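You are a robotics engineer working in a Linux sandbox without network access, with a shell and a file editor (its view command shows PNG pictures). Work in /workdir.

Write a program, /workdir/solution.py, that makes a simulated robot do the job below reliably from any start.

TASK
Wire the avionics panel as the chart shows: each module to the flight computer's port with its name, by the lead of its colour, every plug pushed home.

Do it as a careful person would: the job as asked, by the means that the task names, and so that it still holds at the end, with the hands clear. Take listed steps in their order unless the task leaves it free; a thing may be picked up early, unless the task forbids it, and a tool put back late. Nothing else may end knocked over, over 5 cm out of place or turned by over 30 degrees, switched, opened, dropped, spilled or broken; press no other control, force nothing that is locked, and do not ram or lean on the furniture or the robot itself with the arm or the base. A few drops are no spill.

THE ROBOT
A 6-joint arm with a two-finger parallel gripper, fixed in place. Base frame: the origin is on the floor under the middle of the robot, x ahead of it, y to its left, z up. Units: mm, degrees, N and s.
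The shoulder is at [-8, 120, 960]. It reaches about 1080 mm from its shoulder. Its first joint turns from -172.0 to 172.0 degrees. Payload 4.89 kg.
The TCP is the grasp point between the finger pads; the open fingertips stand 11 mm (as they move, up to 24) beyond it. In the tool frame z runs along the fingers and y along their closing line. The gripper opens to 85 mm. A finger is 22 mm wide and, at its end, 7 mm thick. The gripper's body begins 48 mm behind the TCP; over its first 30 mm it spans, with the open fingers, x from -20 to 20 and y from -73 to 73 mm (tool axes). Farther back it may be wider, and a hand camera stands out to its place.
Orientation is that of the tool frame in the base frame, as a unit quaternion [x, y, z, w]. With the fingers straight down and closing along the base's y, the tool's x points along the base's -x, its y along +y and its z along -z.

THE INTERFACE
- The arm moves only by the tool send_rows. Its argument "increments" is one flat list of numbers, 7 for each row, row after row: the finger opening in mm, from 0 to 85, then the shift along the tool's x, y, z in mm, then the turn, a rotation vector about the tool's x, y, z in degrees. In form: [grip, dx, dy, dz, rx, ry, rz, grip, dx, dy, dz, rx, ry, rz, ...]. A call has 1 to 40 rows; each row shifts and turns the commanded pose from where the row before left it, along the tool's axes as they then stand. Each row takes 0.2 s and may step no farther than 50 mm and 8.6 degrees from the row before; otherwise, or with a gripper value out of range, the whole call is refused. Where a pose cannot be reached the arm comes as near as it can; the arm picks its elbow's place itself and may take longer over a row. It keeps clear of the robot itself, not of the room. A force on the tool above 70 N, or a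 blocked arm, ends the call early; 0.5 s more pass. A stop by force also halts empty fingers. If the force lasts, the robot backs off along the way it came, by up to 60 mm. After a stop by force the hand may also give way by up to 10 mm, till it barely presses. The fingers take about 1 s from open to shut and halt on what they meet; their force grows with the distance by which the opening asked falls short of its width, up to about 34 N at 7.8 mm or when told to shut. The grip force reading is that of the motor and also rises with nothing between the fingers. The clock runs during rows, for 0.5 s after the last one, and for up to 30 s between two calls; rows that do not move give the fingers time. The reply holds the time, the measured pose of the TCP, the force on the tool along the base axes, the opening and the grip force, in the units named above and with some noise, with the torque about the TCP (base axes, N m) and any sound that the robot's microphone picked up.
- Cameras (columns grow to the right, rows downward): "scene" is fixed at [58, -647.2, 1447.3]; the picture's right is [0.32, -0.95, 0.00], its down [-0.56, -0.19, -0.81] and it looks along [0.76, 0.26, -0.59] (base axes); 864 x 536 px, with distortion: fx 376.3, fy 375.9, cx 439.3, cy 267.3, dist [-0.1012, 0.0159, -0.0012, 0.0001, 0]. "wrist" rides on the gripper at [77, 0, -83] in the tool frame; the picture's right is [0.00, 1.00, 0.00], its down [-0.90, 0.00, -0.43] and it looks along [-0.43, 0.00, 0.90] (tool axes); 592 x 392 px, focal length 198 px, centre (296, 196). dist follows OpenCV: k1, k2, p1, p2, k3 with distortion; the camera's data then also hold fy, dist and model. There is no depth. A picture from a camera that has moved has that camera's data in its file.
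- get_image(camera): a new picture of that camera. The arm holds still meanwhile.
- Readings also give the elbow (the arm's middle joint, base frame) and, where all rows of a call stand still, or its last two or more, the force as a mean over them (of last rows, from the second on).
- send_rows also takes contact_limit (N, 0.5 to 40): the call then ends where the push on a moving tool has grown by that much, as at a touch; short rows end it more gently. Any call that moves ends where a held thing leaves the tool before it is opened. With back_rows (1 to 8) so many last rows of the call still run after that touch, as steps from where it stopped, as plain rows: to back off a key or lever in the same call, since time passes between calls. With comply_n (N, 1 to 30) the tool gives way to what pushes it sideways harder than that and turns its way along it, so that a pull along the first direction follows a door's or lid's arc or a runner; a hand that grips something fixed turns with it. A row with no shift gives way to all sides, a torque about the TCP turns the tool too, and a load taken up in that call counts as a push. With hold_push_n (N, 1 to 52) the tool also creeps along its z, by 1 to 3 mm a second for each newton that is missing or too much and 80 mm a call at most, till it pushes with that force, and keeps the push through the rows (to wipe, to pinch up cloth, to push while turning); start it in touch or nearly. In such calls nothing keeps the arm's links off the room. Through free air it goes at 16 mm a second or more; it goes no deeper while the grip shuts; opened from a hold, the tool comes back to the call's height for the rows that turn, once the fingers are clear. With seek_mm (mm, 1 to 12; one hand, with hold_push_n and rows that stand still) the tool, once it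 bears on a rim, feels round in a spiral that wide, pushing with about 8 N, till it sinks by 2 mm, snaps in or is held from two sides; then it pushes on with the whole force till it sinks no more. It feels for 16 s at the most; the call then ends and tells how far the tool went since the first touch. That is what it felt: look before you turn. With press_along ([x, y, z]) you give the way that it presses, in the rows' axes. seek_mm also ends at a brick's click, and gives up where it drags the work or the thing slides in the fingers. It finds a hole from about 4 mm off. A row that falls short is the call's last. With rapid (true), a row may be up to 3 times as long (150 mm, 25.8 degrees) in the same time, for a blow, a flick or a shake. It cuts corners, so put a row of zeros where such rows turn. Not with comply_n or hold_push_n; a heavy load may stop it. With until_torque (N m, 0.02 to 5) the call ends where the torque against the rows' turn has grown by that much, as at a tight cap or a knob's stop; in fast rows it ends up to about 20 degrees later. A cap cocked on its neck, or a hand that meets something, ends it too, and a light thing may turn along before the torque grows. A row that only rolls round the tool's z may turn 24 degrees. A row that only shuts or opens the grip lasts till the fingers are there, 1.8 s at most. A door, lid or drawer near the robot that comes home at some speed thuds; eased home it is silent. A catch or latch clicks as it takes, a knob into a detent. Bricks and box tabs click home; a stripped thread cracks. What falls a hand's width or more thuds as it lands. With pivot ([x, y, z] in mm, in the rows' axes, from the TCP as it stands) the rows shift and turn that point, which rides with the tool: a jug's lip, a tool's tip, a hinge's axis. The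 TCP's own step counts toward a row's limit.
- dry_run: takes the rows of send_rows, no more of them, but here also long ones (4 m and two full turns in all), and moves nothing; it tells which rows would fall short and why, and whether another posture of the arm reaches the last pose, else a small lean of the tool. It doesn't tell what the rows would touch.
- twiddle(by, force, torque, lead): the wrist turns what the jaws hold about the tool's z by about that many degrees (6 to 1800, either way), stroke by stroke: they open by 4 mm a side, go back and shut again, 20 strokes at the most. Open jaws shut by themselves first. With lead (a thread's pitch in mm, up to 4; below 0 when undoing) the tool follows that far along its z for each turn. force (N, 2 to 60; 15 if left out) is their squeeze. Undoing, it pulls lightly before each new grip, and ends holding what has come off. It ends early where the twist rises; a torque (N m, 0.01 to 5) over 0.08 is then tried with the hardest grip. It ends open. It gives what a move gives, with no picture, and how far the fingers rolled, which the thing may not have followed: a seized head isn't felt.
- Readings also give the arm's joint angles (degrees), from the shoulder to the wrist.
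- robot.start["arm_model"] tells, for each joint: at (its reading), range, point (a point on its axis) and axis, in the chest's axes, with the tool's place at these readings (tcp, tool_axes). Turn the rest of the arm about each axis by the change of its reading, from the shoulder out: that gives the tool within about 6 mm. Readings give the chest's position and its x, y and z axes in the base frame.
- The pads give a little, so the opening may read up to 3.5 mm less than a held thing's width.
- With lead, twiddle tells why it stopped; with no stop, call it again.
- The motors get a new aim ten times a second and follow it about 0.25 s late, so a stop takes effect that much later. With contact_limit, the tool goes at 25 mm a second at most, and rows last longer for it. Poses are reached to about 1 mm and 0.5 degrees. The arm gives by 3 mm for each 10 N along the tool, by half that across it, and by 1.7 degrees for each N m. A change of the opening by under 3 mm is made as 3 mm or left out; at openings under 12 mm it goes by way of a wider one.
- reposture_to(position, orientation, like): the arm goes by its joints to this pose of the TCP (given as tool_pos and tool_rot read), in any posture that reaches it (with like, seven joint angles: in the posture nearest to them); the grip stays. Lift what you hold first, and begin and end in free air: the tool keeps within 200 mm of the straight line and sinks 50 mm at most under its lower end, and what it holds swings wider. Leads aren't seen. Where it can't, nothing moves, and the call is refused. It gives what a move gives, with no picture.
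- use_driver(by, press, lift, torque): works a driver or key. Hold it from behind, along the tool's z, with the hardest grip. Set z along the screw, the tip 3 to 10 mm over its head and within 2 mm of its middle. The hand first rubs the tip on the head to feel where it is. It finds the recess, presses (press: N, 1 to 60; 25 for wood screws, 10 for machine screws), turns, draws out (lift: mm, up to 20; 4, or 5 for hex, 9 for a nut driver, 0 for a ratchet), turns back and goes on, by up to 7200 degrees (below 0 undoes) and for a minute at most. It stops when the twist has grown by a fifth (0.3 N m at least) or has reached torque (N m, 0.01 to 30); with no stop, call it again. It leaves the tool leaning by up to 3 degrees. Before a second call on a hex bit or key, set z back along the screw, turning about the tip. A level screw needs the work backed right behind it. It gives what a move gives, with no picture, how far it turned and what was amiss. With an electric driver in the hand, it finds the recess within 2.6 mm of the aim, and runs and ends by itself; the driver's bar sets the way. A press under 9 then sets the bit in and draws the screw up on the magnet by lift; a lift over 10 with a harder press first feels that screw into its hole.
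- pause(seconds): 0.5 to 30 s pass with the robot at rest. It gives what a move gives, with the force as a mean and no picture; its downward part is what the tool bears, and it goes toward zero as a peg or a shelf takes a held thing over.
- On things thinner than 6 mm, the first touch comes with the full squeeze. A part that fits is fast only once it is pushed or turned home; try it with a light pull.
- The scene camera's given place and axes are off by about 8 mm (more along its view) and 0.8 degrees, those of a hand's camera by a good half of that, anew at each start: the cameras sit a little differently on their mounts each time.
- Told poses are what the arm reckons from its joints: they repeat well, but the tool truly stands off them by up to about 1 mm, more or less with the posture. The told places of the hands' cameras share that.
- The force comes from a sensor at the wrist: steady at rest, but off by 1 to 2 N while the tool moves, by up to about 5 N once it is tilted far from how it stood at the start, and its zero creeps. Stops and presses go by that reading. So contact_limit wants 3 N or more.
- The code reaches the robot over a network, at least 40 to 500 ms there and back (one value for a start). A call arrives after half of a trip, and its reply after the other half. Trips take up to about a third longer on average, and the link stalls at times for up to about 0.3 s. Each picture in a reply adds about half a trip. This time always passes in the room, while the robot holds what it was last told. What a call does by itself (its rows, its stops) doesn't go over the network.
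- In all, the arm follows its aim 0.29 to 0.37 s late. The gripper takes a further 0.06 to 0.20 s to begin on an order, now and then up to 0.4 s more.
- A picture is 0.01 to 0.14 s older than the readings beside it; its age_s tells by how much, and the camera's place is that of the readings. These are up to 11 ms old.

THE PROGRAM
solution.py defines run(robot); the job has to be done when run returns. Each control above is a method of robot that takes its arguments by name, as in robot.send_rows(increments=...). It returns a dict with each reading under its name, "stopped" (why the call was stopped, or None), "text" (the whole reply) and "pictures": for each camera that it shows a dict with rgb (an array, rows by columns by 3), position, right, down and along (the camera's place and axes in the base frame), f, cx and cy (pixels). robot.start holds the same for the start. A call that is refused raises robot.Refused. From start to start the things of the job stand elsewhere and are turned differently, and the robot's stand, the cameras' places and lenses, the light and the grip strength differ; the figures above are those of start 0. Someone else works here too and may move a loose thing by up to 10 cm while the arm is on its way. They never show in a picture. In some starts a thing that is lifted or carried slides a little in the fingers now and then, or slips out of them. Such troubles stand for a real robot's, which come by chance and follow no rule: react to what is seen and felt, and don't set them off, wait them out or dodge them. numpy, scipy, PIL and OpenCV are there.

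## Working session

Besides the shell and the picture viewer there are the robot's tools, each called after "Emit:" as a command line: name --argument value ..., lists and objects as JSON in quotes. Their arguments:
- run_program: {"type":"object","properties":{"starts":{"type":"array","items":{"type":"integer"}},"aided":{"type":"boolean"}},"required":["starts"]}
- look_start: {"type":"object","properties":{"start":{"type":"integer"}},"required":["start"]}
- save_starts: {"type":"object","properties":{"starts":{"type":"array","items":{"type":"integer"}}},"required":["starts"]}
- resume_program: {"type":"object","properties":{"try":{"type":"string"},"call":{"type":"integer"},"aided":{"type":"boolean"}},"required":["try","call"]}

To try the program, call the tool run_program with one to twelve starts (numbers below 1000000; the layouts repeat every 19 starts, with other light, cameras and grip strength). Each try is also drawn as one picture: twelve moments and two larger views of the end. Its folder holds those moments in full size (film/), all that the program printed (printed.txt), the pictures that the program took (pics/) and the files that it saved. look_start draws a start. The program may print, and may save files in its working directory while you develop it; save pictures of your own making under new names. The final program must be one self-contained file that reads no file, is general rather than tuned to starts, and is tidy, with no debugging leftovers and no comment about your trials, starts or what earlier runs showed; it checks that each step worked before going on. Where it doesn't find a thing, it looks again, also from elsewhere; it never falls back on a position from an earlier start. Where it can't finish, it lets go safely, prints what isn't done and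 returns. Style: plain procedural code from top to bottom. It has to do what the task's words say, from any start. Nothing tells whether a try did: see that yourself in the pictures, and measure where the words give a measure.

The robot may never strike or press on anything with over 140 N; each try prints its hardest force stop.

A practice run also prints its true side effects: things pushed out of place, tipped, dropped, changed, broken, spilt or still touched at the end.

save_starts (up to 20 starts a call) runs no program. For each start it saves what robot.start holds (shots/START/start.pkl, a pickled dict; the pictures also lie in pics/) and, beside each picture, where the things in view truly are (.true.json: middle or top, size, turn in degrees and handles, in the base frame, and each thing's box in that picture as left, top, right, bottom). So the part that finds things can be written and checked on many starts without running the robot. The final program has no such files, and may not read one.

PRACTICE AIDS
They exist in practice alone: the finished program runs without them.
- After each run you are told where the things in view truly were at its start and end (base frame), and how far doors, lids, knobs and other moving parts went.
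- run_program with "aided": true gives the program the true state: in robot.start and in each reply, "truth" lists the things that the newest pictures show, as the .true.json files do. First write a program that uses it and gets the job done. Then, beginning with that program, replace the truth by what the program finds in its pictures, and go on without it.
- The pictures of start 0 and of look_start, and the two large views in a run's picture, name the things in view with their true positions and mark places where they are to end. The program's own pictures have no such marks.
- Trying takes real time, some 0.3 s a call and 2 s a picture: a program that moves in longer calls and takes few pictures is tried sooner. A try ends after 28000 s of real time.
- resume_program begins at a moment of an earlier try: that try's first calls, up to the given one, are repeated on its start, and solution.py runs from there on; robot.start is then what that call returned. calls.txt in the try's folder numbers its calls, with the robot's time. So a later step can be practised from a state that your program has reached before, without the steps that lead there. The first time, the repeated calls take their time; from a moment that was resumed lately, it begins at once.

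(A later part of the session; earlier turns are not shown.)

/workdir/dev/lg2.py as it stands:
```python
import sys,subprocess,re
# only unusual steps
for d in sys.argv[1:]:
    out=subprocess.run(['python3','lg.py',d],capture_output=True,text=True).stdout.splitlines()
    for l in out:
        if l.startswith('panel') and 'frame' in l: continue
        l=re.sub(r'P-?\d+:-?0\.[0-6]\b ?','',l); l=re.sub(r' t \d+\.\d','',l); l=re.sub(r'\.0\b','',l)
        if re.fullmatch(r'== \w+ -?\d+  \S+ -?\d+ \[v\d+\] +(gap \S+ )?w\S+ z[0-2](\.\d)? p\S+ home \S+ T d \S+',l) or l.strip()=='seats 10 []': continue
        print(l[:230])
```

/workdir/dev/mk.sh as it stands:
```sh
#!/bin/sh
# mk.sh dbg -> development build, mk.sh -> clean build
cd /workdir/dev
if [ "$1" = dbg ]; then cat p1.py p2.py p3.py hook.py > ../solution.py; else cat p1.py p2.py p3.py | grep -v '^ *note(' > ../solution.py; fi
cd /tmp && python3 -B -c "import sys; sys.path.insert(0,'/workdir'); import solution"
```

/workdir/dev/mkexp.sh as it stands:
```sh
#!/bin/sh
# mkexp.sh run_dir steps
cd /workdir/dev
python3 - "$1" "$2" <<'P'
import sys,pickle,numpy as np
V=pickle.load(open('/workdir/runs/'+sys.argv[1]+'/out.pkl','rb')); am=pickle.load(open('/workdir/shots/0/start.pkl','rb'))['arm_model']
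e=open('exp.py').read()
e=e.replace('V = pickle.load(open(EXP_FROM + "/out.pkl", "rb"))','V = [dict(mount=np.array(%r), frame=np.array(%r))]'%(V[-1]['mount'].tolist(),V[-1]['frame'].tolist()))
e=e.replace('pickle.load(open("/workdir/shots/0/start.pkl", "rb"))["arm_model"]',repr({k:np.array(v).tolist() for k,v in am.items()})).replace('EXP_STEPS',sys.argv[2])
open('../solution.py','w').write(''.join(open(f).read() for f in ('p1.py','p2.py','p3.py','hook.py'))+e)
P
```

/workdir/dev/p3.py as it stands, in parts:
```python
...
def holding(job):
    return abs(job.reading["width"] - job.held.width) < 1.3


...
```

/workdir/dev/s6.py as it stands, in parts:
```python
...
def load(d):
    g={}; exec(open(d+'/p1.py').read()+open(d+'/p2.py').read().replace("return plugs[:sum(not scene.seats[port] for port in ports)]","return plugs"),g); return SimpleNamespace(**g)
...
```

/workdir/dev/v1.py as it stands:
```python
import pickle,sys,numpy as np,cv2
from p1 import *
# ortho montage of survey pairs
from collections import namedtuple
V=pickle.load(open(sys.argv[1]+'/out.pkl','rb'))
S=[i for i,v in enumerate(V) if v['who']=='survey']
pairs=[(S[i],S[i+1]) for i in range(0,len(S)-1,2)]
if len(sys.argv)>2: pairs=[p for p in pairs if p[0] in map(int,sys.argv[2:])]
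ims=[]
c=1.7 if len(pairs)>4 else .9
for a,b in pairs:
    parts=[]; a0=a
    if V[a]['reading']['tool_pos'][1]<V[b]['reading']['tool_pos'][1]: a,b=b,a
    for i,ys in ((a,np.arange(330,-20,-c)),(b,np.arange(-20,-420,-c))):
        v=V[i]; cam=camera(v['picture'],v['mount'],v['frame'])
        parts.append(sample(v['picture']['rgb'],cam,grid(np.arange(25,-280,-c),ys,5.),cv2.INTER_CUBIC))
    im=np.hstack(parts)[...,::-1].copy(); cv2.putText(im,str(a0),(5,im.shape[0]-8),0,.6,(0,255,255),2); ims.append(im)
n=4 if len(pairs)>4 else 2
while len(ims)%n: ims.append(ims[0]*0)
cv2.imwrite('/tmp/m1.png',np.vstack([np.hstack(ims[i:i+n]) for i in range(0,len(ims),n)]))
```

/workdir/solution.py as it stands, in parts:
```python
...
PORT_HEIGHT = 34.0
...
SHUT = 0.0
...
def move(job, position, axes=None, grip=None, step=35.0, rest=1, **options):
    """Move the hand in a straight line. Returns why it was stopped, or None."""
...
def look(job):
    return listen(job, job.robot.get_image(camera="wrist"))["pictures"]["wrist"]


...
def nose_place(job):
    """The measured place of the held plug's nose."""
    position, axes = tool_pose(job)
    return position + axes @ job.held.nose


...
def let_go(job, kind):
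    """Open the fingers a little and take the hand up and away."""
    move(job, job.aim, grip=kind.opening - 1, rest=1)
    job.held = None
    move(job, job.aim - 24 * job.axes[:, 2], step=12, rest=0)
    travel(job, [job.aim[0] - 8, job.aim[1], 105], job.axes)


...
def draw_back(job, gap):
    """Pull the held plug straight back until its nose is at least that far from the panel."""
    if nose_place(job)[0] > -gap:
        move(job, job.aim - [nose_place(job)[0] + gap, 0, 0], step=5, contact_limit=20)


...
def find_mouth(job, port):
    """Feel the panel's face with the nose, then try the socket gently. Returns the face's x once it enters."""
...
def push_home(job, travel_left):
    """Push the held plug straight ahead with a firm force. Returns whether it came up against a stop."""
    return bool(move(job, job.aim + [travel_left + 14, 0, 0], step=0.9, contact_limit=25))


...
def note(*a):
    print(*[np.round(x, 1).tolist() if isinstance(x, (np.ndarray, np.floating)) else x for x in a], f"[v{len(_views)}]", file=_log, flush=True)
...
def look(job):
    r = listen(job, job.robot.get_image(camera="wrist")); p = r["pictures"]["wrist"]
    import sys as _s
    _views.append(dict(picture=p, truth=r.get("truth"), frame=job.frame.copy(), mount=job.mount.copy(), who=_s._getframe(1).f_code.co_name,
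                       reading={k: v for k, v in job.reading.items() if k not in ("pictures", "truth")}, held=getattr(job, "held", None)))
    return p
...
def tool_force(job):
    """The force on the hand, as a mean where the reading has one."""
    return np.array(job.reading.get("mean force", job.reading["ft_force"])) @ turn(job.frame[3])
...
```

Emit:
resume_program --try "026_start89" --call 169

```text
start 89: the program ran to its end; ended at 1180 s after 432 calls; force stops 0; side effects: none; picture: runs/027_start89/film.png
truly, at the start (base frame, mm): blue lead middle [684.0, 450.0, 743.0]; blue plug middle [805.0, 410.0, 745.0], turned -121.0 degrees; blue plug middle [776.0, 362.0, 745.0], turned -121.0 degrees; yellow lead middle [667.0, 243.0, 743.0]; yellow plug middle [785.0, 291.0, 745.0], turned -80.0 degrees; yellow plug middle [795.0, 236.0, 745.0], turned -80.0 degrees; green lead middle [673.0, -35.0, 744.0]; green plug middle [786.0, 21.0, 746.0], turned -78.0 degrees; green plug middle [805.0, -29.0, 746.0], turned -77.0 degrees; white lead middle [605.0, -187.0, 743.0]; white plug middle [715.0, -120.0, 745.0], turned -71.0 degrees; white plug middle [733.0, -173.0, 745.0], turned -71.0 degrees; red lead middle [665.0, 50.0, 744.0]; red plug middle [766.0, 150.0, 746.0], turned -62.0 degrees; red plug middle [789.0, 72.0, 746.0], turned -59.0 degrees
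truly, at the end (base frame, mm): blue lead middle [752.0, 263.0, 759.0]; blue plug middle [869.0, 355.0, 774.0], turned -90.0 degrees; blue plug middle [869.0, 175.0, 773.0], turned -90.0 degrees; yellow lead middle [746.0, 242.0, 756.0]; yellow plug middle [869.0, 279.0, 774.0], turned -90.0 degrees; yellow plug middle [869.0, 211.0, 774.0], turned -90.0 degrees; green lead middle [674.0, 35.0, 743.0]; green plug middle [798.0, 66.0, 747.0], turned -90.0 degrees; green plug middle [799.0, -31.0, 746.0], turned -106.0 degrees; white lead middle [605.0, -187.0, 743.0]; white plug middle [715.0, -120.0, 745.0], turned -71.0 degrees; white plug middle [733.0, -173.0, 745.0], turned -71.0 degrees; red lead middle [766.0, -6.0, 756.0]; red plug middle [870.0, 138.0, 774.0], turned -90.0 degrees; red plug middle [870.0, -154.0, 774.0], turned -90.0 degrees; wiring chart middle [1099.0, 53.0, 873.0], turned -83.0 degrees
real 694 cpu 90
```

```bash
cd /workdir/dev && python3 lg.py ../runs/027_start89 | cut -c1-260; python3 v1.py ../runs/027_start89
```

```text
# ../runs/027_start89
== red -292 move [-23.0,-58.0] 10 t 354.5 [v2] drag from 15.5
== red -292 move [-25.0,-58.0] 0 t 377.3 [v5] approach [-0.7,10.0,0.0] T T gap 3.7 blocked stop 33.9
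== red -292 move [-25.0,-58.0] 0 t 397.9 [v8] drag from 12.9
== red -292 move [-25.0,-58.0] 0 t 421.4 [v11] approach [-0.7,10.0,0.0] T T gap 3.7 blocked stop 34.1
== red -292 move [-25.0,-58.0] 0 t 442.0 [v14] unplug -72 !heard: pop
== red -292  [-41.0,-59.0] 10 t 478.4 [v17]  w13.2 z2.2 p3.9>5.2 home 9.4 T d -0.5
== green -72  [-79.0,-93.0] 10 t 536.7 [v20]  w16.0 z2.0 p2.5>6.4 home 6.5 F not in 16.0
== green -72  [-87.0,-71.0] 0 t 597.3 [v23]  w16.0 z2.0 p2.8>5.9 home 6.3 F not in 16.0
== green -72  [-87.0,-71.0] 0 t 657.3 [v26]  w16.0 z2.1 p3.8>6.1 home 6.1 F not in 16.0
== green -72  [-87.0,-71.0] 0 t 717.2 [v29]  w16.0 z2.0 p3.2>6.3 home 6.5 F not in 16.0
== green -72  [-85.0,-71.0] 0 t 777.1 [v32]  w16.0 z2.1 p2.6>2.2 p2.6(0,-1.8)>2.1 p2.6(-1.8,0)>6.5 home 6.7 F not in 16.0
== green -72  [-87.0,-71.0] 0 t 851.3 [v35]  w16.0 z2.2 p3.3>6.2 home 6.3 F not in 16.0
== green -72  [-87.0,-71.0] 0 t 910.6 [v38]  w16.0 z2.0 p1.8>6.2 home 6.3 F not in 16.0
== green -72  [-85.0,-71.0] 0 t 970.9 [v41]  w16.0 z2.1 p3.0>6.5 home 6.8 F not in 16.0
== green -72  [-85.0,-71.0] 0 t 1031.2 [v44]  w16.0 z2.2 p2.4>6.3 home 6.4 F not in 16.0
== green -72  [-85.0,-71.0] 0 t 1090.8 [v47]  w16.0 z1.9 p3.4>1.8 p3.4(0,-1.8)>1.7 p3.4(-1.8,0)>-0.0 p3.4(1.8,0)>0.0 p3.4(0,1.8)>6.3 home 6.3 F not in 16.0
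```

View /tmp/m1.png

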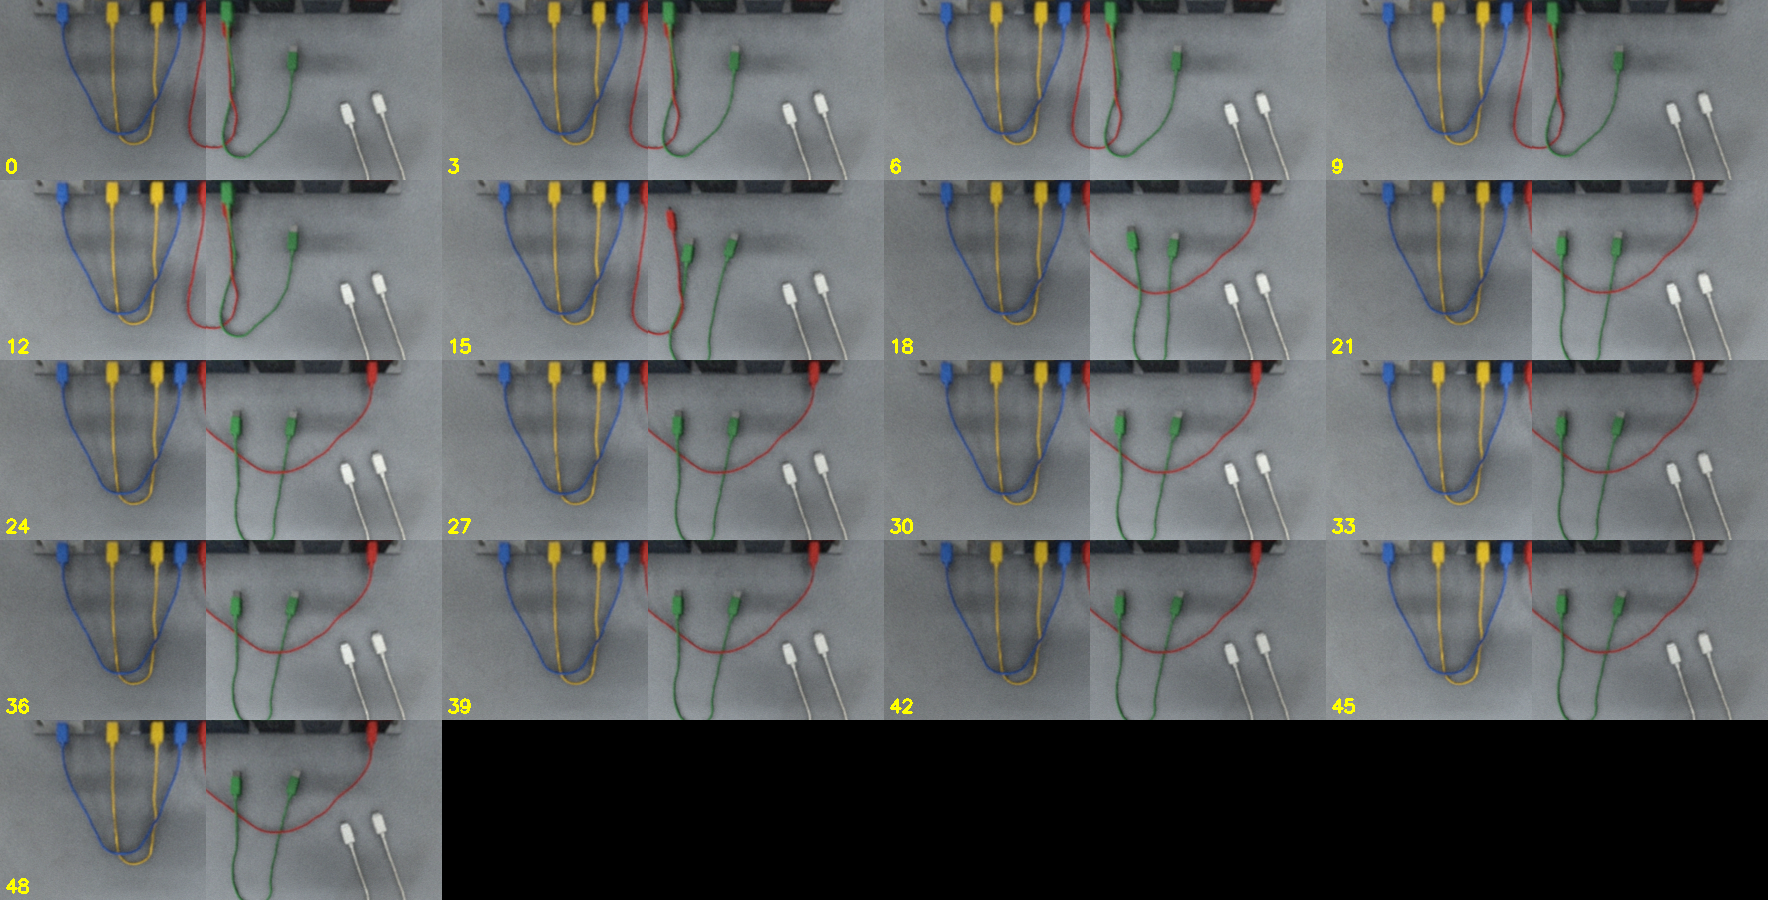

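```bash
cd /workdir/dev && grep "^probe" ../runs/027_start89/log.txt | cut -c1-120; grep -h -A1 "^probe" ../runs/02[056]*/log.txt | grep -B1 "^home" | grep -v "^--" | paste - - | awk '{print}' > /tmp/pr.txt; python3 - <<'P'
import re,numpy as np
R=[]
for l in open('/tmp/pr.txt'):
    m=re.match(r'probe (\S+) \((.*?)\) err \[(.*?)\] got \[(.*?)\] (\w+).*home (\S+) (\w+)',l)
    if m: R.append((float(m[1]),*eval(m[4]),float(m[6]),m[7]=='True',m[2]!='0, 0'))
R=np.array(R,float); print(len(R),'non-first probes',R[:,6].sum())
g=R[:,4]>11
print('green ok face',np.round(np.percentile(R[g,0],[0,10,50,90,100]),1),'depth at 14N',np.round(np.percentile(R[g,1],[0,10,50,90,100]),1),'dz',np.round(np.percentile(R[g,3],[0,10,50,90,100]),1))
print(R[R[:,5]==0])
P
sed -n '225,262p' ../runs/027_start89/calls.txt | tr '\n' ';'; ls ../runs/027_start89/film
```

```text
probe 3.9 (0, 0) err [-0.3, 0.5] got [5.2, -0.8, -0.3] False [v18]
probe 2.5 (0, 0) err [-0.4, 0.4] got [6.4, -0.2, 1.1] False [v21]
probe 2.8 (0, 0) err [0.5, 0.4] got [5.9, 0.2, 1.0] False [v24]
probe 3.8 (0, 0) err [0.1, -0.0] got [6.1, -0.1, 0.9] False [v27]
probe 3.2 (0, 0) err [-0.2, 0.2] got [6.3, -0.4, 1.1] False [v30]
probe 2.6 (0, 0) err [-0.2, -0.9] got [2.2, -0.0, 0.9] False [v33]
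probe 2.6 (0, -1.8) err [0.1, 0.5] got [2.1, 0.1, 1.2] False [v33]
probe 2.6 (-1.8, 0) err [-0.0, 0.0] got [6.5, 1.3, 0.7] False [v33]
probe 3.3 (0, 0) err [-0.3, 0.8] got [6.2, -0.4, 1.0] False [v36]
probe 1.8 (0, 0) err [0.5, 0.8] got [6.2, 0.0, 1.0] False [v39]
probe 3.0 (0, 0) err [-0.4, -0.3] got [6.5, -0.2, 0.7] False [v42]
probe 2.4 (0, 0) err [0.1, 0.5] got [6.3, -0.0, 1.0] False [v45]
probe 3.4 (0, 0) err [0.2, -0.1] got [1.8, -0.3, 1.4] False [v48]
probe 3.4 (0, -1.8) err [-0.1, 0.0] got [1.7, 0.1, 1.0] False [v48]
probe 3.4 (-1.8, 0) err [-0.0, 0.8] got [-0.0, -0.4, 0.6] False [v48]
probe 3.4 (1.8, 0) err [0.5, 0.1] got [0.0, 0.1, 0.2] False [v48]
probe 3.4 (0, 1.8) err [-0.4, -0.1] got [6.3, -0.2, -1.1] False [v48]
208 non-first probes 5.0
green ok face [1.  1.4 2.1 2.6 3. ] depth at 14N [ 7.8  8.4  8.8 10.6 11.4] dz [-1.1 -0.3 -0.1  0.2  0.4]
[[ 1.8  3.3  0.3  0.7  6.9  0.   0. ]
 [ 3.3  5.  -0.  -1.9  6.1  0.   0. ]]
225 460.4 s send_rows;226 461.4 s send_rows;227 464.5 s send_rows;228 465.9 s send_rows;229 468.1 s send_rows;230 469.7 s send_rows;231 470.9 s send_rows;232 472.3 s send_rows;233 474.3 s send_rows;234 474.4 s get_image;235 478.4 s send_rows;236 478.5 s get_image;237 485.1 s send_rows;238 485.2 s get_image;239 487.2 s send_rows;240 490.0 s send_rows;241 492.7 s send_rows;242 493.7 s send_rows;243 495.7 s send_rows;244 496.9 s send_rows;245 498.5 s send_rows;246 508.8 s send_rows;247 510.8 s send_rows;248 514.6 s send_rows;249 515.6 s send_rows;250 517.0 s send_rows;251 518.2 s send_rows;252 519.4 s send_rows;253 523.1 s send_rows;254 526.8 s send_rows;255 528.3 s send_rows;256 529.5 s send_rows;257 530.7 s send_rows;258 532.7 s send_rows;259 532.8 s get_image;260 536.7 s send_rows;261 536.9 s get_image;262 543.7 s send_rows;00_0s.png
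01_51s.png
02_88s.png
03_129s.png
04_186s.png
05_263s.png
06_411s.png
07_574s.png
08_747s.png
09_875s.png
10_1022s.png
11_1180s.png
```

```bash
cd /workdir/dev && sh mkexp.sh 026_start89 2 && cat >> ../solution.py <<'P'

def st(job, tag, face, port):
    move(job, job.aim, rest=3)
    note(tag, nose_place(job) - [face, port.y, PORT_HEIGHT], "F", tool_force(job), "T", np.round(np.array(job.reading["torque"]) * 100), "w", job.reading["width"], "snap" in job.heard)

_n = [0]
def plug_in(job, port):
    kind = job.held.kind
    look(job)
    face = find_mouth(job, port)
    st(job, "mouth", face, port)
    push_home(job, face + kind.depth - nose_place(job)[0])
    st(job, "push", face, port)
    look(job)
    _n[0] += 1
    if _n[0] == 1:
        for pitch in (4, -4, 8, -8, 12):
            if "snap" in job.heard: break
            base = job.held.axes
            R = Rotation.from_euler("y", -pitch, degrees=True).as_matrix()
            mouth = np.array([face + 3, port.y, PORT_HEIGHT])
            a0, x0 = job.aim - [1, 0, 0], job.axes
            move(job, mouth + R @ (a0 - mouth), R @ x0)
            st(job, f"tilt {pitch}", face, port)
            push_home(job, 7)
            st(job, "push", face, port)
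            if "snap" in job.heard: break
            move(job, a0, x0)
        draw_back(job, 25)
        return False
    for k in range(3):
        move(job, job.aim - [1, 0, 0], grip=kind.width + 4, rest=3)
        st(job, "open", face, port)
        move(job, job.aim, grip=SHUT, rest=2)
        st(job, "shut", face, port)
        push_home(job, 7)
        st(job, "push", face, port)
        if "snap" in job.heard: break
    let_go(job, kind)
    return True
P
```

```text
(no output)
```

Emit:
resume_program --try "027_start89" --call 258

```text
start 89: the program ran to its end; ended at 677 s after 79 calls; force stops 0; side effects: none; picture: runs/028_start89/film.png
truly, at the start (base frame, mm): blue lead middle [684.0, 450.0, 743.0]; blue plug middle [805.0, 410.0, 745.0], turned -121.0 degrees; blue plug middle [776.0, 362.0, 745.0], turned -121.0 degrees; yellow lead middle [667.0, 243.0, 743.0]; yellow plug middle [785.0, 291.0, 745.0], turned -80.0 degrees; yellow plug middle [795.0, 236.0, 745.0], turned -80.0 degrees; green lead middle [673.0, -35.0, 744.0]; green plug middle [786.0, 21.0, 746.0], turned -78.0 degrees; green plug middle [805.0, -29.0, 746.0], turned -77.0 degrees; white lead middle [605.0, -187.0, 743.0]; white plug middle [715.0, -120.0, 745.0], turned -71.0 degrees; white plug middle [733.0, -173.0, 745.0], turned -71.0 degrees; red lead middle [665.0, 50.0, 744.0]; red plug middle [766.0, 150.0, 746.0], turned -62.0 degrees; red plug middle [789.0, 72.0, 746.0], turned -59.0 degrees
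truly, at the end (base frame, mm): blue lead middle [752.0, 263.0, 759.0]; blue plug middle [869.0, 355.0, 774.0], turned -90.0 degrees; blue plug middle [869.0, 175.0, 773.0], turned -90.0 degrees; yellow lead middle [746.0, 242.0, 756.0]; yellow plug middle [869.0, 279.0, 774.0], turned -90.0 degrees; yellow plug middle [869.0, 211.0, 774.0], turned -90.0 degrees; green lead middle [719.0, 55.0, 750.0]; green plug middle [871.0, 67.0, 774.0], turned -90.0 degrees; green plug middle [797.0, -27.0, 746.0], turned -100.0 degrees; white lead middle [605.0, -187.0, 743.0]; white plug middle [715.0, -120.0, 745.0], turned -71.0 degrees; white plug middle [733.0, -173.0, 745.0], turned -71.0 degrees; red lead middle [766.0, -6.0, 757.0]; red plug middle [870.0, 138.0, 774.0], turned -90.0 degrees; red plug middle [870.0, -154.0, 774.0], turned -90.0 degrees; wiring chart middle [1099.0, 53.0, 873.0], turned -83.0 degrees
real 124 cpu 14
```

```bash
cd /workdir/dev && cut -c1-150 ../runs/028_start89/log.txt; python3 - <<'P'
import pickle,cv2,numpy as np
V=pickle.load(open('../runs/028_start89/out.pkl','rb'))
ims=[cv2.resize(v['picture']['rgb'][130:290,216:376,::-1],None,fx=2.6,fy=2.6,interpolation=cv2.INTER_CUBIC) for v in V if v['who']=='plug_in']
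cv2.imwrite('/tmp/m1.png',np.hstack(ims))
P
```

```text
== green -72  [-81.0, -91.0] 10 t 538.2 filled 6 [v2]
approach [0.0, 0.0, 0.0] False True gap 58.1 [v3]
grip 16.0 [0.1, -0.1, 2.1] [v3]
probe 3.3 (0, 0) err [-0.6, -0.2] got [6.4, -0.4, 1.2] False [v4]
mouth [6.4, -0.5, 1.3] F [-1.0, 0.1, 2.3] T [-4.0, -15.0, -2.0] w 16.0 False [v4]
push [6.4, -0.5, 1.3] F [-4.4, -0.7, 2.8] T [-6.0, -7.0, -3.0] w 16.0 False [v4]
tilt 4 [6.5, -0.7, 1.6] F [-2.0, -0.3, 3.0] T [-3.0, -4.0, -2.0] w 16.0 False [v5]
push [13.1, -0.6, 1.3] F [-5.5, -0.8, 2.9] T [-4.0, -10.0, 0.0] w 16.0 True [v5]
!heard: pop [v5]
not in 16.0 [v5]
== green -72  [-87.0, -71.0] 0 t 612.0 filled 6 [v7]
approach [0.0, 0.0, 0.0] False True gap 69.5 [v8]
grip 16.0 [-0.5, 0.2, 1.9] [v8]
probe 3.1 (0, 0) err [-0.1, 0.4] got [6.4, -0.6, 0.9] False [v9]
mouth [6.5, -0.6, 1.0] F [-1.0, 0.2, 1.5] T [-5.0, -14.0, 0.0] w 16.0 False [v9]
push [6.9, -0.7, 0.9] F [-4.3, -0.4, 2.6] T [-2.0, -12.0, -7.0] w 16.0 False [v9]
open [7.0, -0.6, 0.0] F [-0.2, 0.0, -0.2] T [-2.0, -3.0, 0.0] w 19.6 False [v10]
shut [6.9, -0.6, 0.0] F [-0.3, 0.2, -0.2] T [-3.0, 1.0, 0.0] w 16.0 False [v10]
push [13.6, -0.6, -0.1] F [-4.0, -0.6, -0.1] T [-7.0, -2.0, 0.0] w 16.0 True [v10]
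```

View /tmp/m1.png

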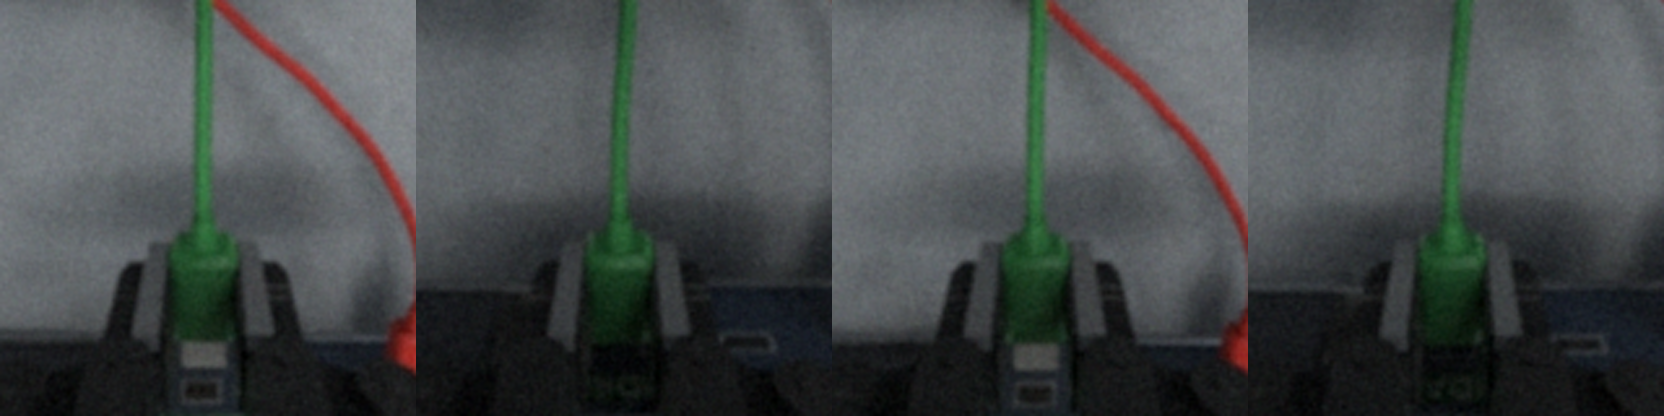

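```bash
cd /workdir/dev && python3 - <<'P'
s=open('p3.py').read()
old=s[s.index('    push_home(job, face + kind.depth - nose_place(job)[0])'):s.index('    if "snap" in job.heard:\n        job.snapped.add(port)\n    elif depth')]
new='''    for pushes_left in (2, 1, 0):
        push_home(job, face + kind.depth - nose_place(job)[0])
        depth = nose_place(job)[0] - face
        note("home", depth, "snap" in job.heard)
        if "snap" in job.heard or depth < 4.5 or not pushes_left:
            break
        # A plug that sits askew in the fingers wedges part way in. Gripped anew, it is in line with the socket.
        move(job, job.aim - [1, 0, 0], grip=job.held.width + 4, rest=3)
        move(job, job.aim, grip=SHUT, rest=2)
        if not holding(job):
            return False
'''
s=s.replace(old,new)
open('p3.py','w').write(s)
P
sh mk.sh dbg
```

```text
(no output)
```

Emit:
run_program --starts '[108,106,115,111,97,100,103,109]'

```text
start 108: the program ran to its end; ended at 754 s after 356 calls; force stops 0; side effects: none; picture: runs/029_start108/film.png
truly, at the start (base frame, mm): blue lead middle [684.0, 450.0, 743.0]; blue plug middle [805.0, 410.0, 745.0], turned -121.0 degrees; blue plug middle [776.0, 362.0, 745.0], turned -121.0 degrees; yellow lead middle [667.0, 243.0, 743.0]; yellow plug middle [786.0, 291.0, 745.0], turned -80.0 degrees; yellow plug middle [795.0, 236.0, 745.0], turned -80.0 degrees; green lead middle [673.0, -35.0, 744.0]; green plug middle [786.0, 21.0, 746.0], turned -78.0 degrees; green plug middle [805.0, -30.0, 746.0], turned -77.0 degrees; white lead middle [605.0, -187.0, 743.0]; white plug middle [715.0, -120.0, 745.0], turned -71.0 degrees; white plug middle [732.0, -173.0, 745.0], turned -71.0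 degrees; red lead middle [665.0, 50.0, 744.0]; red plug middle [766.0, 150.0, 746.0], turned -62.0 degrees; red plug middle [789.0, 72.0, 746.0], turned -59.0 degrees
truly, at the end (base frame, mm): blue lead middle [752.0, 263.0, 760.0]; blue plug middle [870.0, 354.0, 774.0], turned -90.0 degrees; blue plug middle [870.0, 174.0, 774.0], turned -90.0 degrees; yellow lead middle [746.0, 241.0, 756.0]; yellow plug middle [869.0, 278.0, 774.0], turned -90.0 degrees; yellow plug middle [870.0, 210.0, 774.0], turned -90.0 degrees; green lead middle [747.0, 37.0, 756.0]; green plug middle [872.0, 66.0, 774.0], turned -90.0 degrees; green plug middle [872.0, -2.0, 774.0], turned -90.0 degrees; white lead middle [752.0, 13.0, 760.0]; white plug middle [870.0, 102.0, 774.0], turned -90.0 degrees; white plug middle [870.0, -78.0, 774.0], turned -90.0 degrees; red lead middle [766.0, -8.0, 758.0]; red plug middle [870.0, 138.0, 774.0], turned -90.0 degrees; red plug middle [870.0, -154.0, 774.0], turned -90.0 degrees; wiring chart middle [1099.0, 53.0, 873.0], turned -83.0 degrees
All five leads are wired and all ten plugs are home.
real 704 cpu 71

start 106: the program ran to its end; ended at 803 s after 388 calls; force stops 0; side effects: none; picture: runs/029_start106/film.png
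truly, at the start (base frame, mm): blue lead middle [664.0, 370.0, 743.0]; blue plug middle [790.0, 386.0, 745.0], turned -94.0 degrees; blue plug middle [786.0, 331.0, 745.0], turned -97.0 degrees; yellow lead middle [716.0, 298.0, 744.0]; yellow plug middle [844.0, 313.0, 745.0], turned -96.0 degrees; yellow plug middle [837.0, 256.0, 745.0], turned -94.0 degrees; green lead middle [710.0, 31.0, 743.0]; green plug middle [837.0, 62.0, 746.0], turned -89.0 degrees; green plug middle [838.0, 6.0, 746.0], turned -89.0 degrees; white lead middle [730.0, -99.0, 743.0]; white plug middle [854.0, -130.0, 745.0], turned -117.0 degrees; white plug middle [829.0, -180.0, 745.0], turned -117.0 degrees; red lead middle [776.0, 207.0, 743.0]; red plug middle [910.0, 192.0, 746.0], turned -117.0 degrees; red plug middle [874.0, 114.0, 746.0], turned -114.0 degrees
truly, at the end (base frame, mm): blue lead middle [803.0, 312.0, 757.0]; blue plug middle [919.0, 405.0, 774.0], turned -90.0 degrees; blue plug middle [919.0, 224.0, 774.0], turned -90.0 degrees; yellow lead middle [796.0, 297.0, 758.0]; yellow plug middle [919.0, 329.0, 774.0], turned -90.0 degrees; yellow plug middle [919.0, 260.0, 774.0], turned -90.0 degrees; green lead middle [797.0, 89.0, 754.0]; green plug middle [921.0, 116.0, 774.0], turned -90.0 degrees; green plug middle [921.0, 49.0, 774.0], turned -90.0 degrees; white lead middle [802.0, 63.0, 759.0]; white plug middle [919.0, 153.0, 773.0], turned -90.0 degrees; white plug middle [920.0, -27.0, 774.0], turned -90.0 degrees; red lead middle [815.0, 42.0, 758.0]; red plug middle [920.0, 188.0, 774.0], turned -90.0 degrees; red plug middle [920.0, -104.0, 774.0], turned -90.0 degrees; wiring chart middle [1158.0, 165.0, 873.0], turned -96.0 degrees
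All five leads are wired and all ten plugs are home.
real 795 cpu 77

start 115: the program ran to its end; ended at 906 s after 412 calls; force stops 0; side effects: none; picture: runs/029_start115/film.png
truly, at the start (base frame, mm): blue lead middle [576.0, 302.0, 743.0]; blue plug middle [701.0, 277.0, 745.0], turned -114.0 degrees; blue plug middle [679.0, 226.0, 745.0], turned -114.0 degrees; yellow lead middle [622.0, 168.0, 742.0]; yellow plug middle [743.0, 219.0, 745.0], turned -91.0 degrees; yellow plug middle [742.0, 163.0, 745.0], turned -91.0 degrees; green lead middle [546.0, -34.0, 743.0]; green plug middle [676.0, -28.0, 746.0], turned -100.0 degrees; green plug middle [666.0, -84.0, 746.0], turned -100.0 degrees; white lead middle [587.0, -254.0, 743.0]; white plug middle [713.0, -230.0, 745.0], turned -92.0 degrees; white plug middle [711.0, -286.0, 745.0], turned -92.0 degrees; red lead middle [628.0, -37.0, 747.0]; red plug middle [753.0, 10.0, 746.0], turned -90.0 degrees; red plug middle [754.0, -76.0, 746.0], turned -90.0 degrees
truly, at the end (base frame, mm): blue lead middle [653.0, 163.0, 758.0]; blue plug middle [770.0, 254.0, 774.0], turned -90.0 degrees; blue plug middle [770.0, 74.0, 774.0], turned -90.0 degrees; yellow lead middle [651.0, 118.0, 757.0]; yellow plug middle [770.0, 178.0, 774.0], turned -90.0 degrees; yellow plug middle [770.0, 110.0, 774.0], turned -90.0 degrees; green lead middle [647.0, -66.0, 755.0]; green plug middle [771.0, -34.0, 774.0], turned -90.0 degrees; green plug middle [772.0, -102.0, 774.0], turned -90.0 degrees; white lead middle [652.0, -89.0, 759.0]; white plug middle [770.0, 2.0, 774.0], turned -90.0 degrees; white plug middle [770.0, -178.0, 774.0], turned -90.0 degrees; red lead middle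 [665.0, -109.0, 763.0]; red plug middle [770.0, 38.0, 774.0], turned -90.0 degrees; red plug middle [770.0, -254.0, 774.0], turned -90.0 degrees; wiring chart middle [994.0, -67.0, 873.0], turned -97.0 degrees
All five leads are wired and all ten plugs are home.
real 839 cpu 92

start 111: the program ran to its end; ended at 849 s after 420 calls; force stops 0; side effects: none; picture: runs/029_start111/film.png
truly, at the start (base frame, mm): blue lead middle [670.0, 443.0, 743.0]; blue plug middle [793.0, 409.0, 745.0], turned -118.0 degrees; blue plug middle [767.0, 359.0, 745.0], turned -118.0 degrees; yellow lead middle [600.0, 264.0, 743.0]; yellow plug middle [726.0, 285.0, 745.0], turned -93.0 degrees; yellow plug middle [723.0, 229.0, 745.0], turned -93.0 degrees; green lead middle [578.0, -33.0, 743.0]; green plug middle [704.0, -4.0, 746.0], turned -88.0 degrees; green plug middle [704.0, -58.0, 746.0], turned -84.0 degrees; white lead middle [680.0, -103.0, 743.0]; white plug middle [807.0, -121.0, 745.0], turned -111.0 degrees; white plug middle [787.0, -173.0, 745.0], turned -112.0 degrees; red lead middle [648.0, 149.0, 743.0]; red plug middle [783.0, 153.0, 746.0], turned -107.0 degrees; red plug middle [759.0, 71.0, 746.0], turned -107.0 degrees
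truly, at the end (base frame, mm): blue lead middle [702.0, 263.0, 760.0]; blue plug middle [820.0, 354.0, 774.0], turned -90.0 degrees; blue plug middle [820.0, 174.0, 774.0], turned -90.0 degrees; yellow lead middle [696.0, 241.0, 757.0]; yellow plug middle [820.0, 278.0, 774.0], turned -90.0 degrees; yellow plug middle [820.0, 210.0, 774.0], turned -90.0 degrees; green lead middle [713.0, 28.0, 760.0]; green plug middle [822.0, 66.0, 774.0], turned -90.0 degrees; green plug middle [822.0, -2.0, 774.0], turned -90.0 degrees; white lead middle [709.0, -4.0, 762.0]; white plug middle [819.0, 102.0, 774.0], turned -90.0 degrees; white plug middle [820.0, -78.0, 774.0], turned -90.0 degrees; red lead middle [728.0, 10.0, 761.0]; red plug middle [820.0, 138.0, 774.0], turned -90.0 degrees; red plug middle [820.0, -154.0, 774.0], turned -90.0 degrees; wiring chart middle [1038.0, 171.0, 873.0], turned -92.0 degrees
All five leads are wired and all ten plugs are home.
real 844 cpu 91

start 97: the program ran to its end; ended at 755 s after 378 calls; force stops 0; side effects: none; picture: runs/029_start97/film.png
truly, at the start (base frame, mm): blue lead middle [733.0, 333.0, 743.0]; blue plug middle [835.0, 411.0, 745.0], turned -65.0 degrees; blue plug middle [858.0, 361.0, 745.0], turned -65.0 degrees; yellow lead middle [614.0, 249.0, 743.0]; yellow plug middle [739.0, 276.0, 745.0], turned -87.0 degrees; yellow plug middle [739.0, 221.0, 745.0], turned -90.0 degrees; green lead middle [668.0, 26.0, 743.0]; green plug middle [796.0, 51.0, 746.0], turned -91.0 degrees; green plug middle [795.0, -5.0, 746.0], turned -91.0 degrees; white lead middle [705.0, -191.0, 743.0]; white plug middle [815.0, -125.0, 745.0], turned -72.0 degrees; white plug middle [833.0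, -179.0, 745.0], turned -72.0 degrees; red lead middle [684.0, 152.0, 743.0]; red plug middle [816.0, 180.0, 746.0], turned -96.0 degrees; red plug middle [806.0, 95.0, 746.0], turned -96.0 degrees
truly, at the end (base frame, mm): blue lead middle [752.0, 313.0, 760.0]; blue plug middle [869.0, 404.0, 774.0], turned -90.0 degrees; blue plug middle [870.0, 224.0, 774.0], turned -90.0 degrees; yellow lead middle [746.0, 291.0, 757.0]; yellow plug middle [870.0, 328.0, 774.0], turned -90.0 degrees; yellow plug middle [870.0, 260.0, 774.0], turned -90.0 degrees; green lead middle [747.0, 78.0, 755.0]; green plug middle [872.0, 116.0, 774.0], turned -90.0 degrees; green plug middle [872.0, 48.0, 774.0], turned -90.0 degrees; white lead middle [752.0, 61.0, 759.0]; white plug middle [870.0, 152.0, 774.0], turned -90.0 degrees; white plug middle [870.0, -28.0, 774.0], turned -90.0 degrees; red lead middle [766.0, 44.0, 760.0]; red plug middle [870.0, 188.0, 774.0], turned -90.0 degrees; red plug middle [870.0, -104.0, 774.0], turned -90.0 degrees; wiring chart middle [1100.0, 183.0, 873.0], turned -98.0 degrees
All five leads are wired and all ten plugs are home.
real 756 cpu 76

start 100: the program ran to its end; ended at 725 s after 376 calls; force stops 0; side effects: none; picture: runs/029_start100/film.png
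truly, at the start (base frame, mm): blue lead middle [479.0, 400.0, 742.0]; blue plug middle [606.0, 390.0, 745.0], turned -107.0 degrees; blue plug middle [590.0, 336.0, 745.0], turned -107.0 degrees; yellow lead middle [606.0, 292.0, 743.0]; yellow plug middle [735.0, 288.0, 745.0], turned -107.0 degrees; yellow plug middle [719.0, 235.0, 745.0], turned -107.0 degrees; green lead middle [611.0, 30.0, 745.0]; green plug middle [743.0, 10.0, 746.0], turned -109.0 degrees; green plug middle [718.0, -31.0, 746.0], turned -104.0 degrees; white lead middle [518.0, 12.0, 743.0]; white plug middle [646.0, 13.0, 745.0], turned -105.0 degrees; white plug middle [634.0, -43.0, 745.0], turned -102.0 degrees; red lead middle [565.0, 114.0, 745.0]; red plug middle [680.0, 185.0, 746.0], turned -75.0 degrees; red plug middle [699.0, 100.0, 746.0], turned -78.0 degrees
truly, at the end (base frame, mm): blue lead middle [652.0, 313.0, 760.0]; blue plug middle [769.0, 405.0, 774.0], turned -90.0 degrees; blue plug middle [769.0, 225.0, 774.0], turned -90.0 degrees; yellow lead middle [646.0, 296.0, 756.0]; yellow plug middle [769.0, 329.0, 774.0], turned -90.0 degrees; yellow plug middle [769.0, 260.0, 774.0], turned -90.0 degrees; green lead middle [647.0, 84.0, 755.0]; green plug middle [771.0, 117.0, 774.0], turned -90.0 degrees; green plug middle [771.0, 48.0, 774.0], turned -90.0 degrees; white lead middle [652.0, 62.0, 759.0]; white plug middle [769.0, 152.0, 774.0], turned -90.0 degrees; white plug middle [770.0, -28.0, 774.0], turned -90.0 degrees; red lead middle [665.0, 44.0, 760.0]; red plug middle [770.0, 188.0, 774.0], turned -90.0 degrees; red plug middle [770.0, -104.0, 774.0], turned -90.0 degrees; wiring chart middle [999.0, 54.0, 873.0], turned -93.0 degrees
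All five leads are wired and all ten plugs are home.
real 715 cpu 76

start 103: the program ran to its end; ended at 752 s after 376 calls; force stops 0; side effects: none; picture: runs/029_start103/film.png
truly, at the start (base frame, mm): blue lead middle [642.0, 407.0, 743.0]; blue plug middle [770.0, 424.0, 745.0], turned -94.0 degrees; blue plug middle [763.0, 379.0, 745.0], turned -91.0 degrees; yellow lead middle [641.0, 371.0, 744.0]; yellow plug middle [771.0, 319.0, 745.0], turned -117.0 degrees; yellow plug middle [714.0, 283.0, 745.0], turned -118.0 degrees; green lead middle [678.0, 29.0, 743.0]; green plug middle [808.0, 49.0, 746.0], turned -90.0 degrees; green plug middle [801.0, -5.0, 746.0], turned -93.0 degrees; white lead middle [659.0, -221.0, 743.0]; white plug middle [756.0, -137.0, 745.0], turned -62.0 degrees; white plug middle [782.0, -187.0, 745.0], turned -62.0 degrees; red lead middle [624.0, 85.0, 744.0]; red plug middle [725.0, 169.0, 746.0], turned -69.0 degrees; red plug middle [759.0, 100.0, 746.0], turned -69.0 degrees
truly, at the end (base frame, mm): blue lead middle [703.0, 313.0, 758.0]; blue plug middle [820.0, 404.0, 774.0], turned -90.0 degrees; blue plug middle [819.0, 224.0, 774.0], turned -90.0 degrees; yellow lead middle [696.0, 294.0, 757.0]; yellow plug middle [820.0, 328.0, 774.0], turned -90.0 degrees; yellow plug middle [820.0, 260.0, 774.0], turned -90.0 degrees; green lead middle [698.0, 77.0, 755.0]; green plug middle [822.0, 116.0, 774.0], turned -90.0 degrees; green plug middle [822.0, 48.0, 774.0], turned -90.0 degrees; white lead middle [702.0, 61.0, 759.0]; white plug middle [820.0, 152.0, 774.0], turned -90.0 degrees; white plug middle [820.0, -28.0, 774.0], turned -90.0 degrees; red lead middle [716.0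, 44.0, 759.0]; red plug middle [820.0, 188.0, 774.0], turned -90.0 degrees; red plug middle [820.0, -104.0, 774.0], turned -90.0 degrees; wiring chart middle [1050.0, 146.0, 873.0], turned -87.0 degrees
All five leads are wired and all ten plugs are home.
real 768 cpu 76

start 109: the program ran to its end; ended at 773 s after 356 calls; force stops 0; side effects: none; picture: runs/029_start109/film.png
truly, at the start (base frame, mm): blue lead middle [690.0, 329.0, 743.0]; blue plug middle [817.0, 320.0, 745.0], turned -107.0 degrees; blue plug middle [801.0, 266.0, 745.0], turned -107.0 degrees; yellow lead middle [727.0, 248.0, 743.0]; yellow plug middle [854.0, 215.0, 745.0], turned -127.0 degrees; yellow plug middle [820.0, 170.0, 745.0], turned -127.0 degrees; green lead middle [710.0, -96.0, 743.0]; green plug middle [839.0, -83.0, 746.0], turned -97.0 degrees; green plug middle [832.0, -139.0, 746.0], turned -97.0 degrees; white lead middle [637.0, -232.0, 743.0]; white plug middle [764.0, -218.0, 745.0], turned -96.0 degrees; white plug middle [758.0, -274.0, 745.0], turned -96.0 degrees; red lead middle [664.0, 16.0, 743.0]; red plug middle [798.0, 25.0, 746.0], turned -105.0 degrees; red plug middle [777.0, -58.0, 746.0], turned -105.0 degrees
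truly, at the end (base frame, mm): blue lead middle [752.0, 163.0, 760.0]; blue plug middle [869.0, 254.0, 774.0], turned -90.0 degrees; blue plug middle [870.0, 74.0, 774.0], turned -90.0 degrees; yellow lead middle [748.0, 130.0, 757.0]; yellow plug middle [869.0, 178.0, 774.0], turned -90.0 degrees; yellow plug middle [870.0, 110.0, 774.0], turned -90.0 degrees; green lead middle [747.0, -74.0, 756.0]; green plug middle [872.0, -34.0, 774.0], turned -90.0 degrees; green plug middle [872.0, -102.0, 774.0], turned -90.0 degrees; white lead middle [752.0, -89.0, 759.0]; white plug middle [870.0, 2.0, 774.0], turned -90.0 degrees; white plug middle [870.0, -178.0, 774.0], turned -90.0 degrees; red lead middle [765.0, -107.0, 760.0]; red plug middle [870.0, 38.0, 774.0], turned -90.0 degrees; red plug middle [870.0, -254.0, 774.0], turned -90.0 degrees; wiring chart middle [1104.0, -50.0, 873.0], turned -85.0 degrees
All five leads are wired and all ten plugs are home.
real 735 cpu 70
```

```bash
cd /workdir/dev && mkdir -p bak5 && cp p1.py p2.py p3.py bak5/; python3 lg2.py ../runs/029_start*; python3 v1.py ../runs/029_start111 24 27 30 33 36 39 42 45 48 51
```

```text
# ../runs/029_start100
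== red -292 move [-81,-89] 20 [v26]  w12.7 z2.7
seats 10 [(-72, [-2.8, -2.2], -4)] P0:0.7 (hold -292 w12.7 z1.6) 
seats 10 [(-72, [-2.8, -2.2], -2), (-140, [-2.8, -1.5], -2)]
# ../runs/029_start103
== red -292 move [-69,-91] 10 [v29]  w12.8 z5.7
seats 10 [(-72, [-2.8, -2.2], -2)] P-72:0.8 P-292:0.8
# ../runs/029_start106
== blue 36  [-149,142] -10 [v17] approach [1,9.9,0] T T w17.2 z5.8 p1.6>4.5 home 9.5 T d 0.6
== blue 216  [-135,198] 50 [v23]  w16.8 z1.7 carry failed 0
== white -36  [-79,-317] -30 [v38]  w17.2 z2 p3.2>2.3 p3.2(0,-1.8)>2.4 p3.2(-1.8,0)>0.3 p3.2(1.8,0)>3.8 home 8.8 T d 1.1
seats 10 [(-72, [-2.8, -2.2], -2)] P-36:0.8 P-72:0.8 P-216:0.8 P-292:0.7
seats 10 [(-72, [-2.8, -2.2], -2)]
# ../runs/029_start108
seats 10 [] P72:1 P36:1.1 P0:0.7 P-36:0.8 P-216:0.8 P-292:0.9
# ../runs/029_start109
seats 10 [(-72, [-2.8, -1.5], -2)] 
seats 10 [(-72, [-2.8, -2.2], -4)]
# ../runs/029_start111
== red -292 move [-75,-67] -10 [v26]  w13.2 z2.3
== green -140  [-127,-197] 0 [v32] approach [0,10,0] T T w16 z5.6 p-0.3>8.9 home 13.3 T d -0.9
== white -36  [-21,-259] -50 [v35] gap 2.3 blocked None 6.1
== white -36  [-21,-259] -50 [v38] gap 2.3 blocked None 6.1
== white -36  [-21,-257] -50 [v41] drag from 0.6 drag 17.2 [1.1,-0.5,2.5]
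== red -292  [-73,-102] 160 [v50] approach [16.6,4.6,0] T T w13.2 z2.3 p4.3>5.1 home 9.5 T d -0.9
seats 10 [(-292, [-0.5, -0.8], -6)] P140:0.8 P36:0.7 P-72:0.8 P-140:1 
seats 10 [(-72, [-2.8, -2.2], -4)]
# ../runs/029_start115
== green -140  [-117,-125] -10 [v29] approach [11.8,-21.4,0] T T blocked None 13.7
== red -292  [-29,-111] 0 [v41] drag from 1 drag 12.7 [0.1,0.3,3.3]
== red -292  [-35,-91] 20 [v44] gap 7.7 blocked stop 31.9
== red -292  [-39,-93] 20 [v47] drag from 0.9 drag 13.3 [0.9,-0,2.8]
seats 10 [(-72, [-2.8, -1.5], -2)] P-72:1 
seats 10 [(-72, [-2.8, -0.8], 0)]
# ../runs/029_start97
== yellow 140 move [-145,88] 0 [v14] approach [0.7,-10,0] T T w17.2 z5.4
== yellow 72  [-137,26] -30 [v17] approach [-8.2,15.1,0] T T w16.8 z2.9 p1.9>7.8 home 8.9 T d -0.1
```

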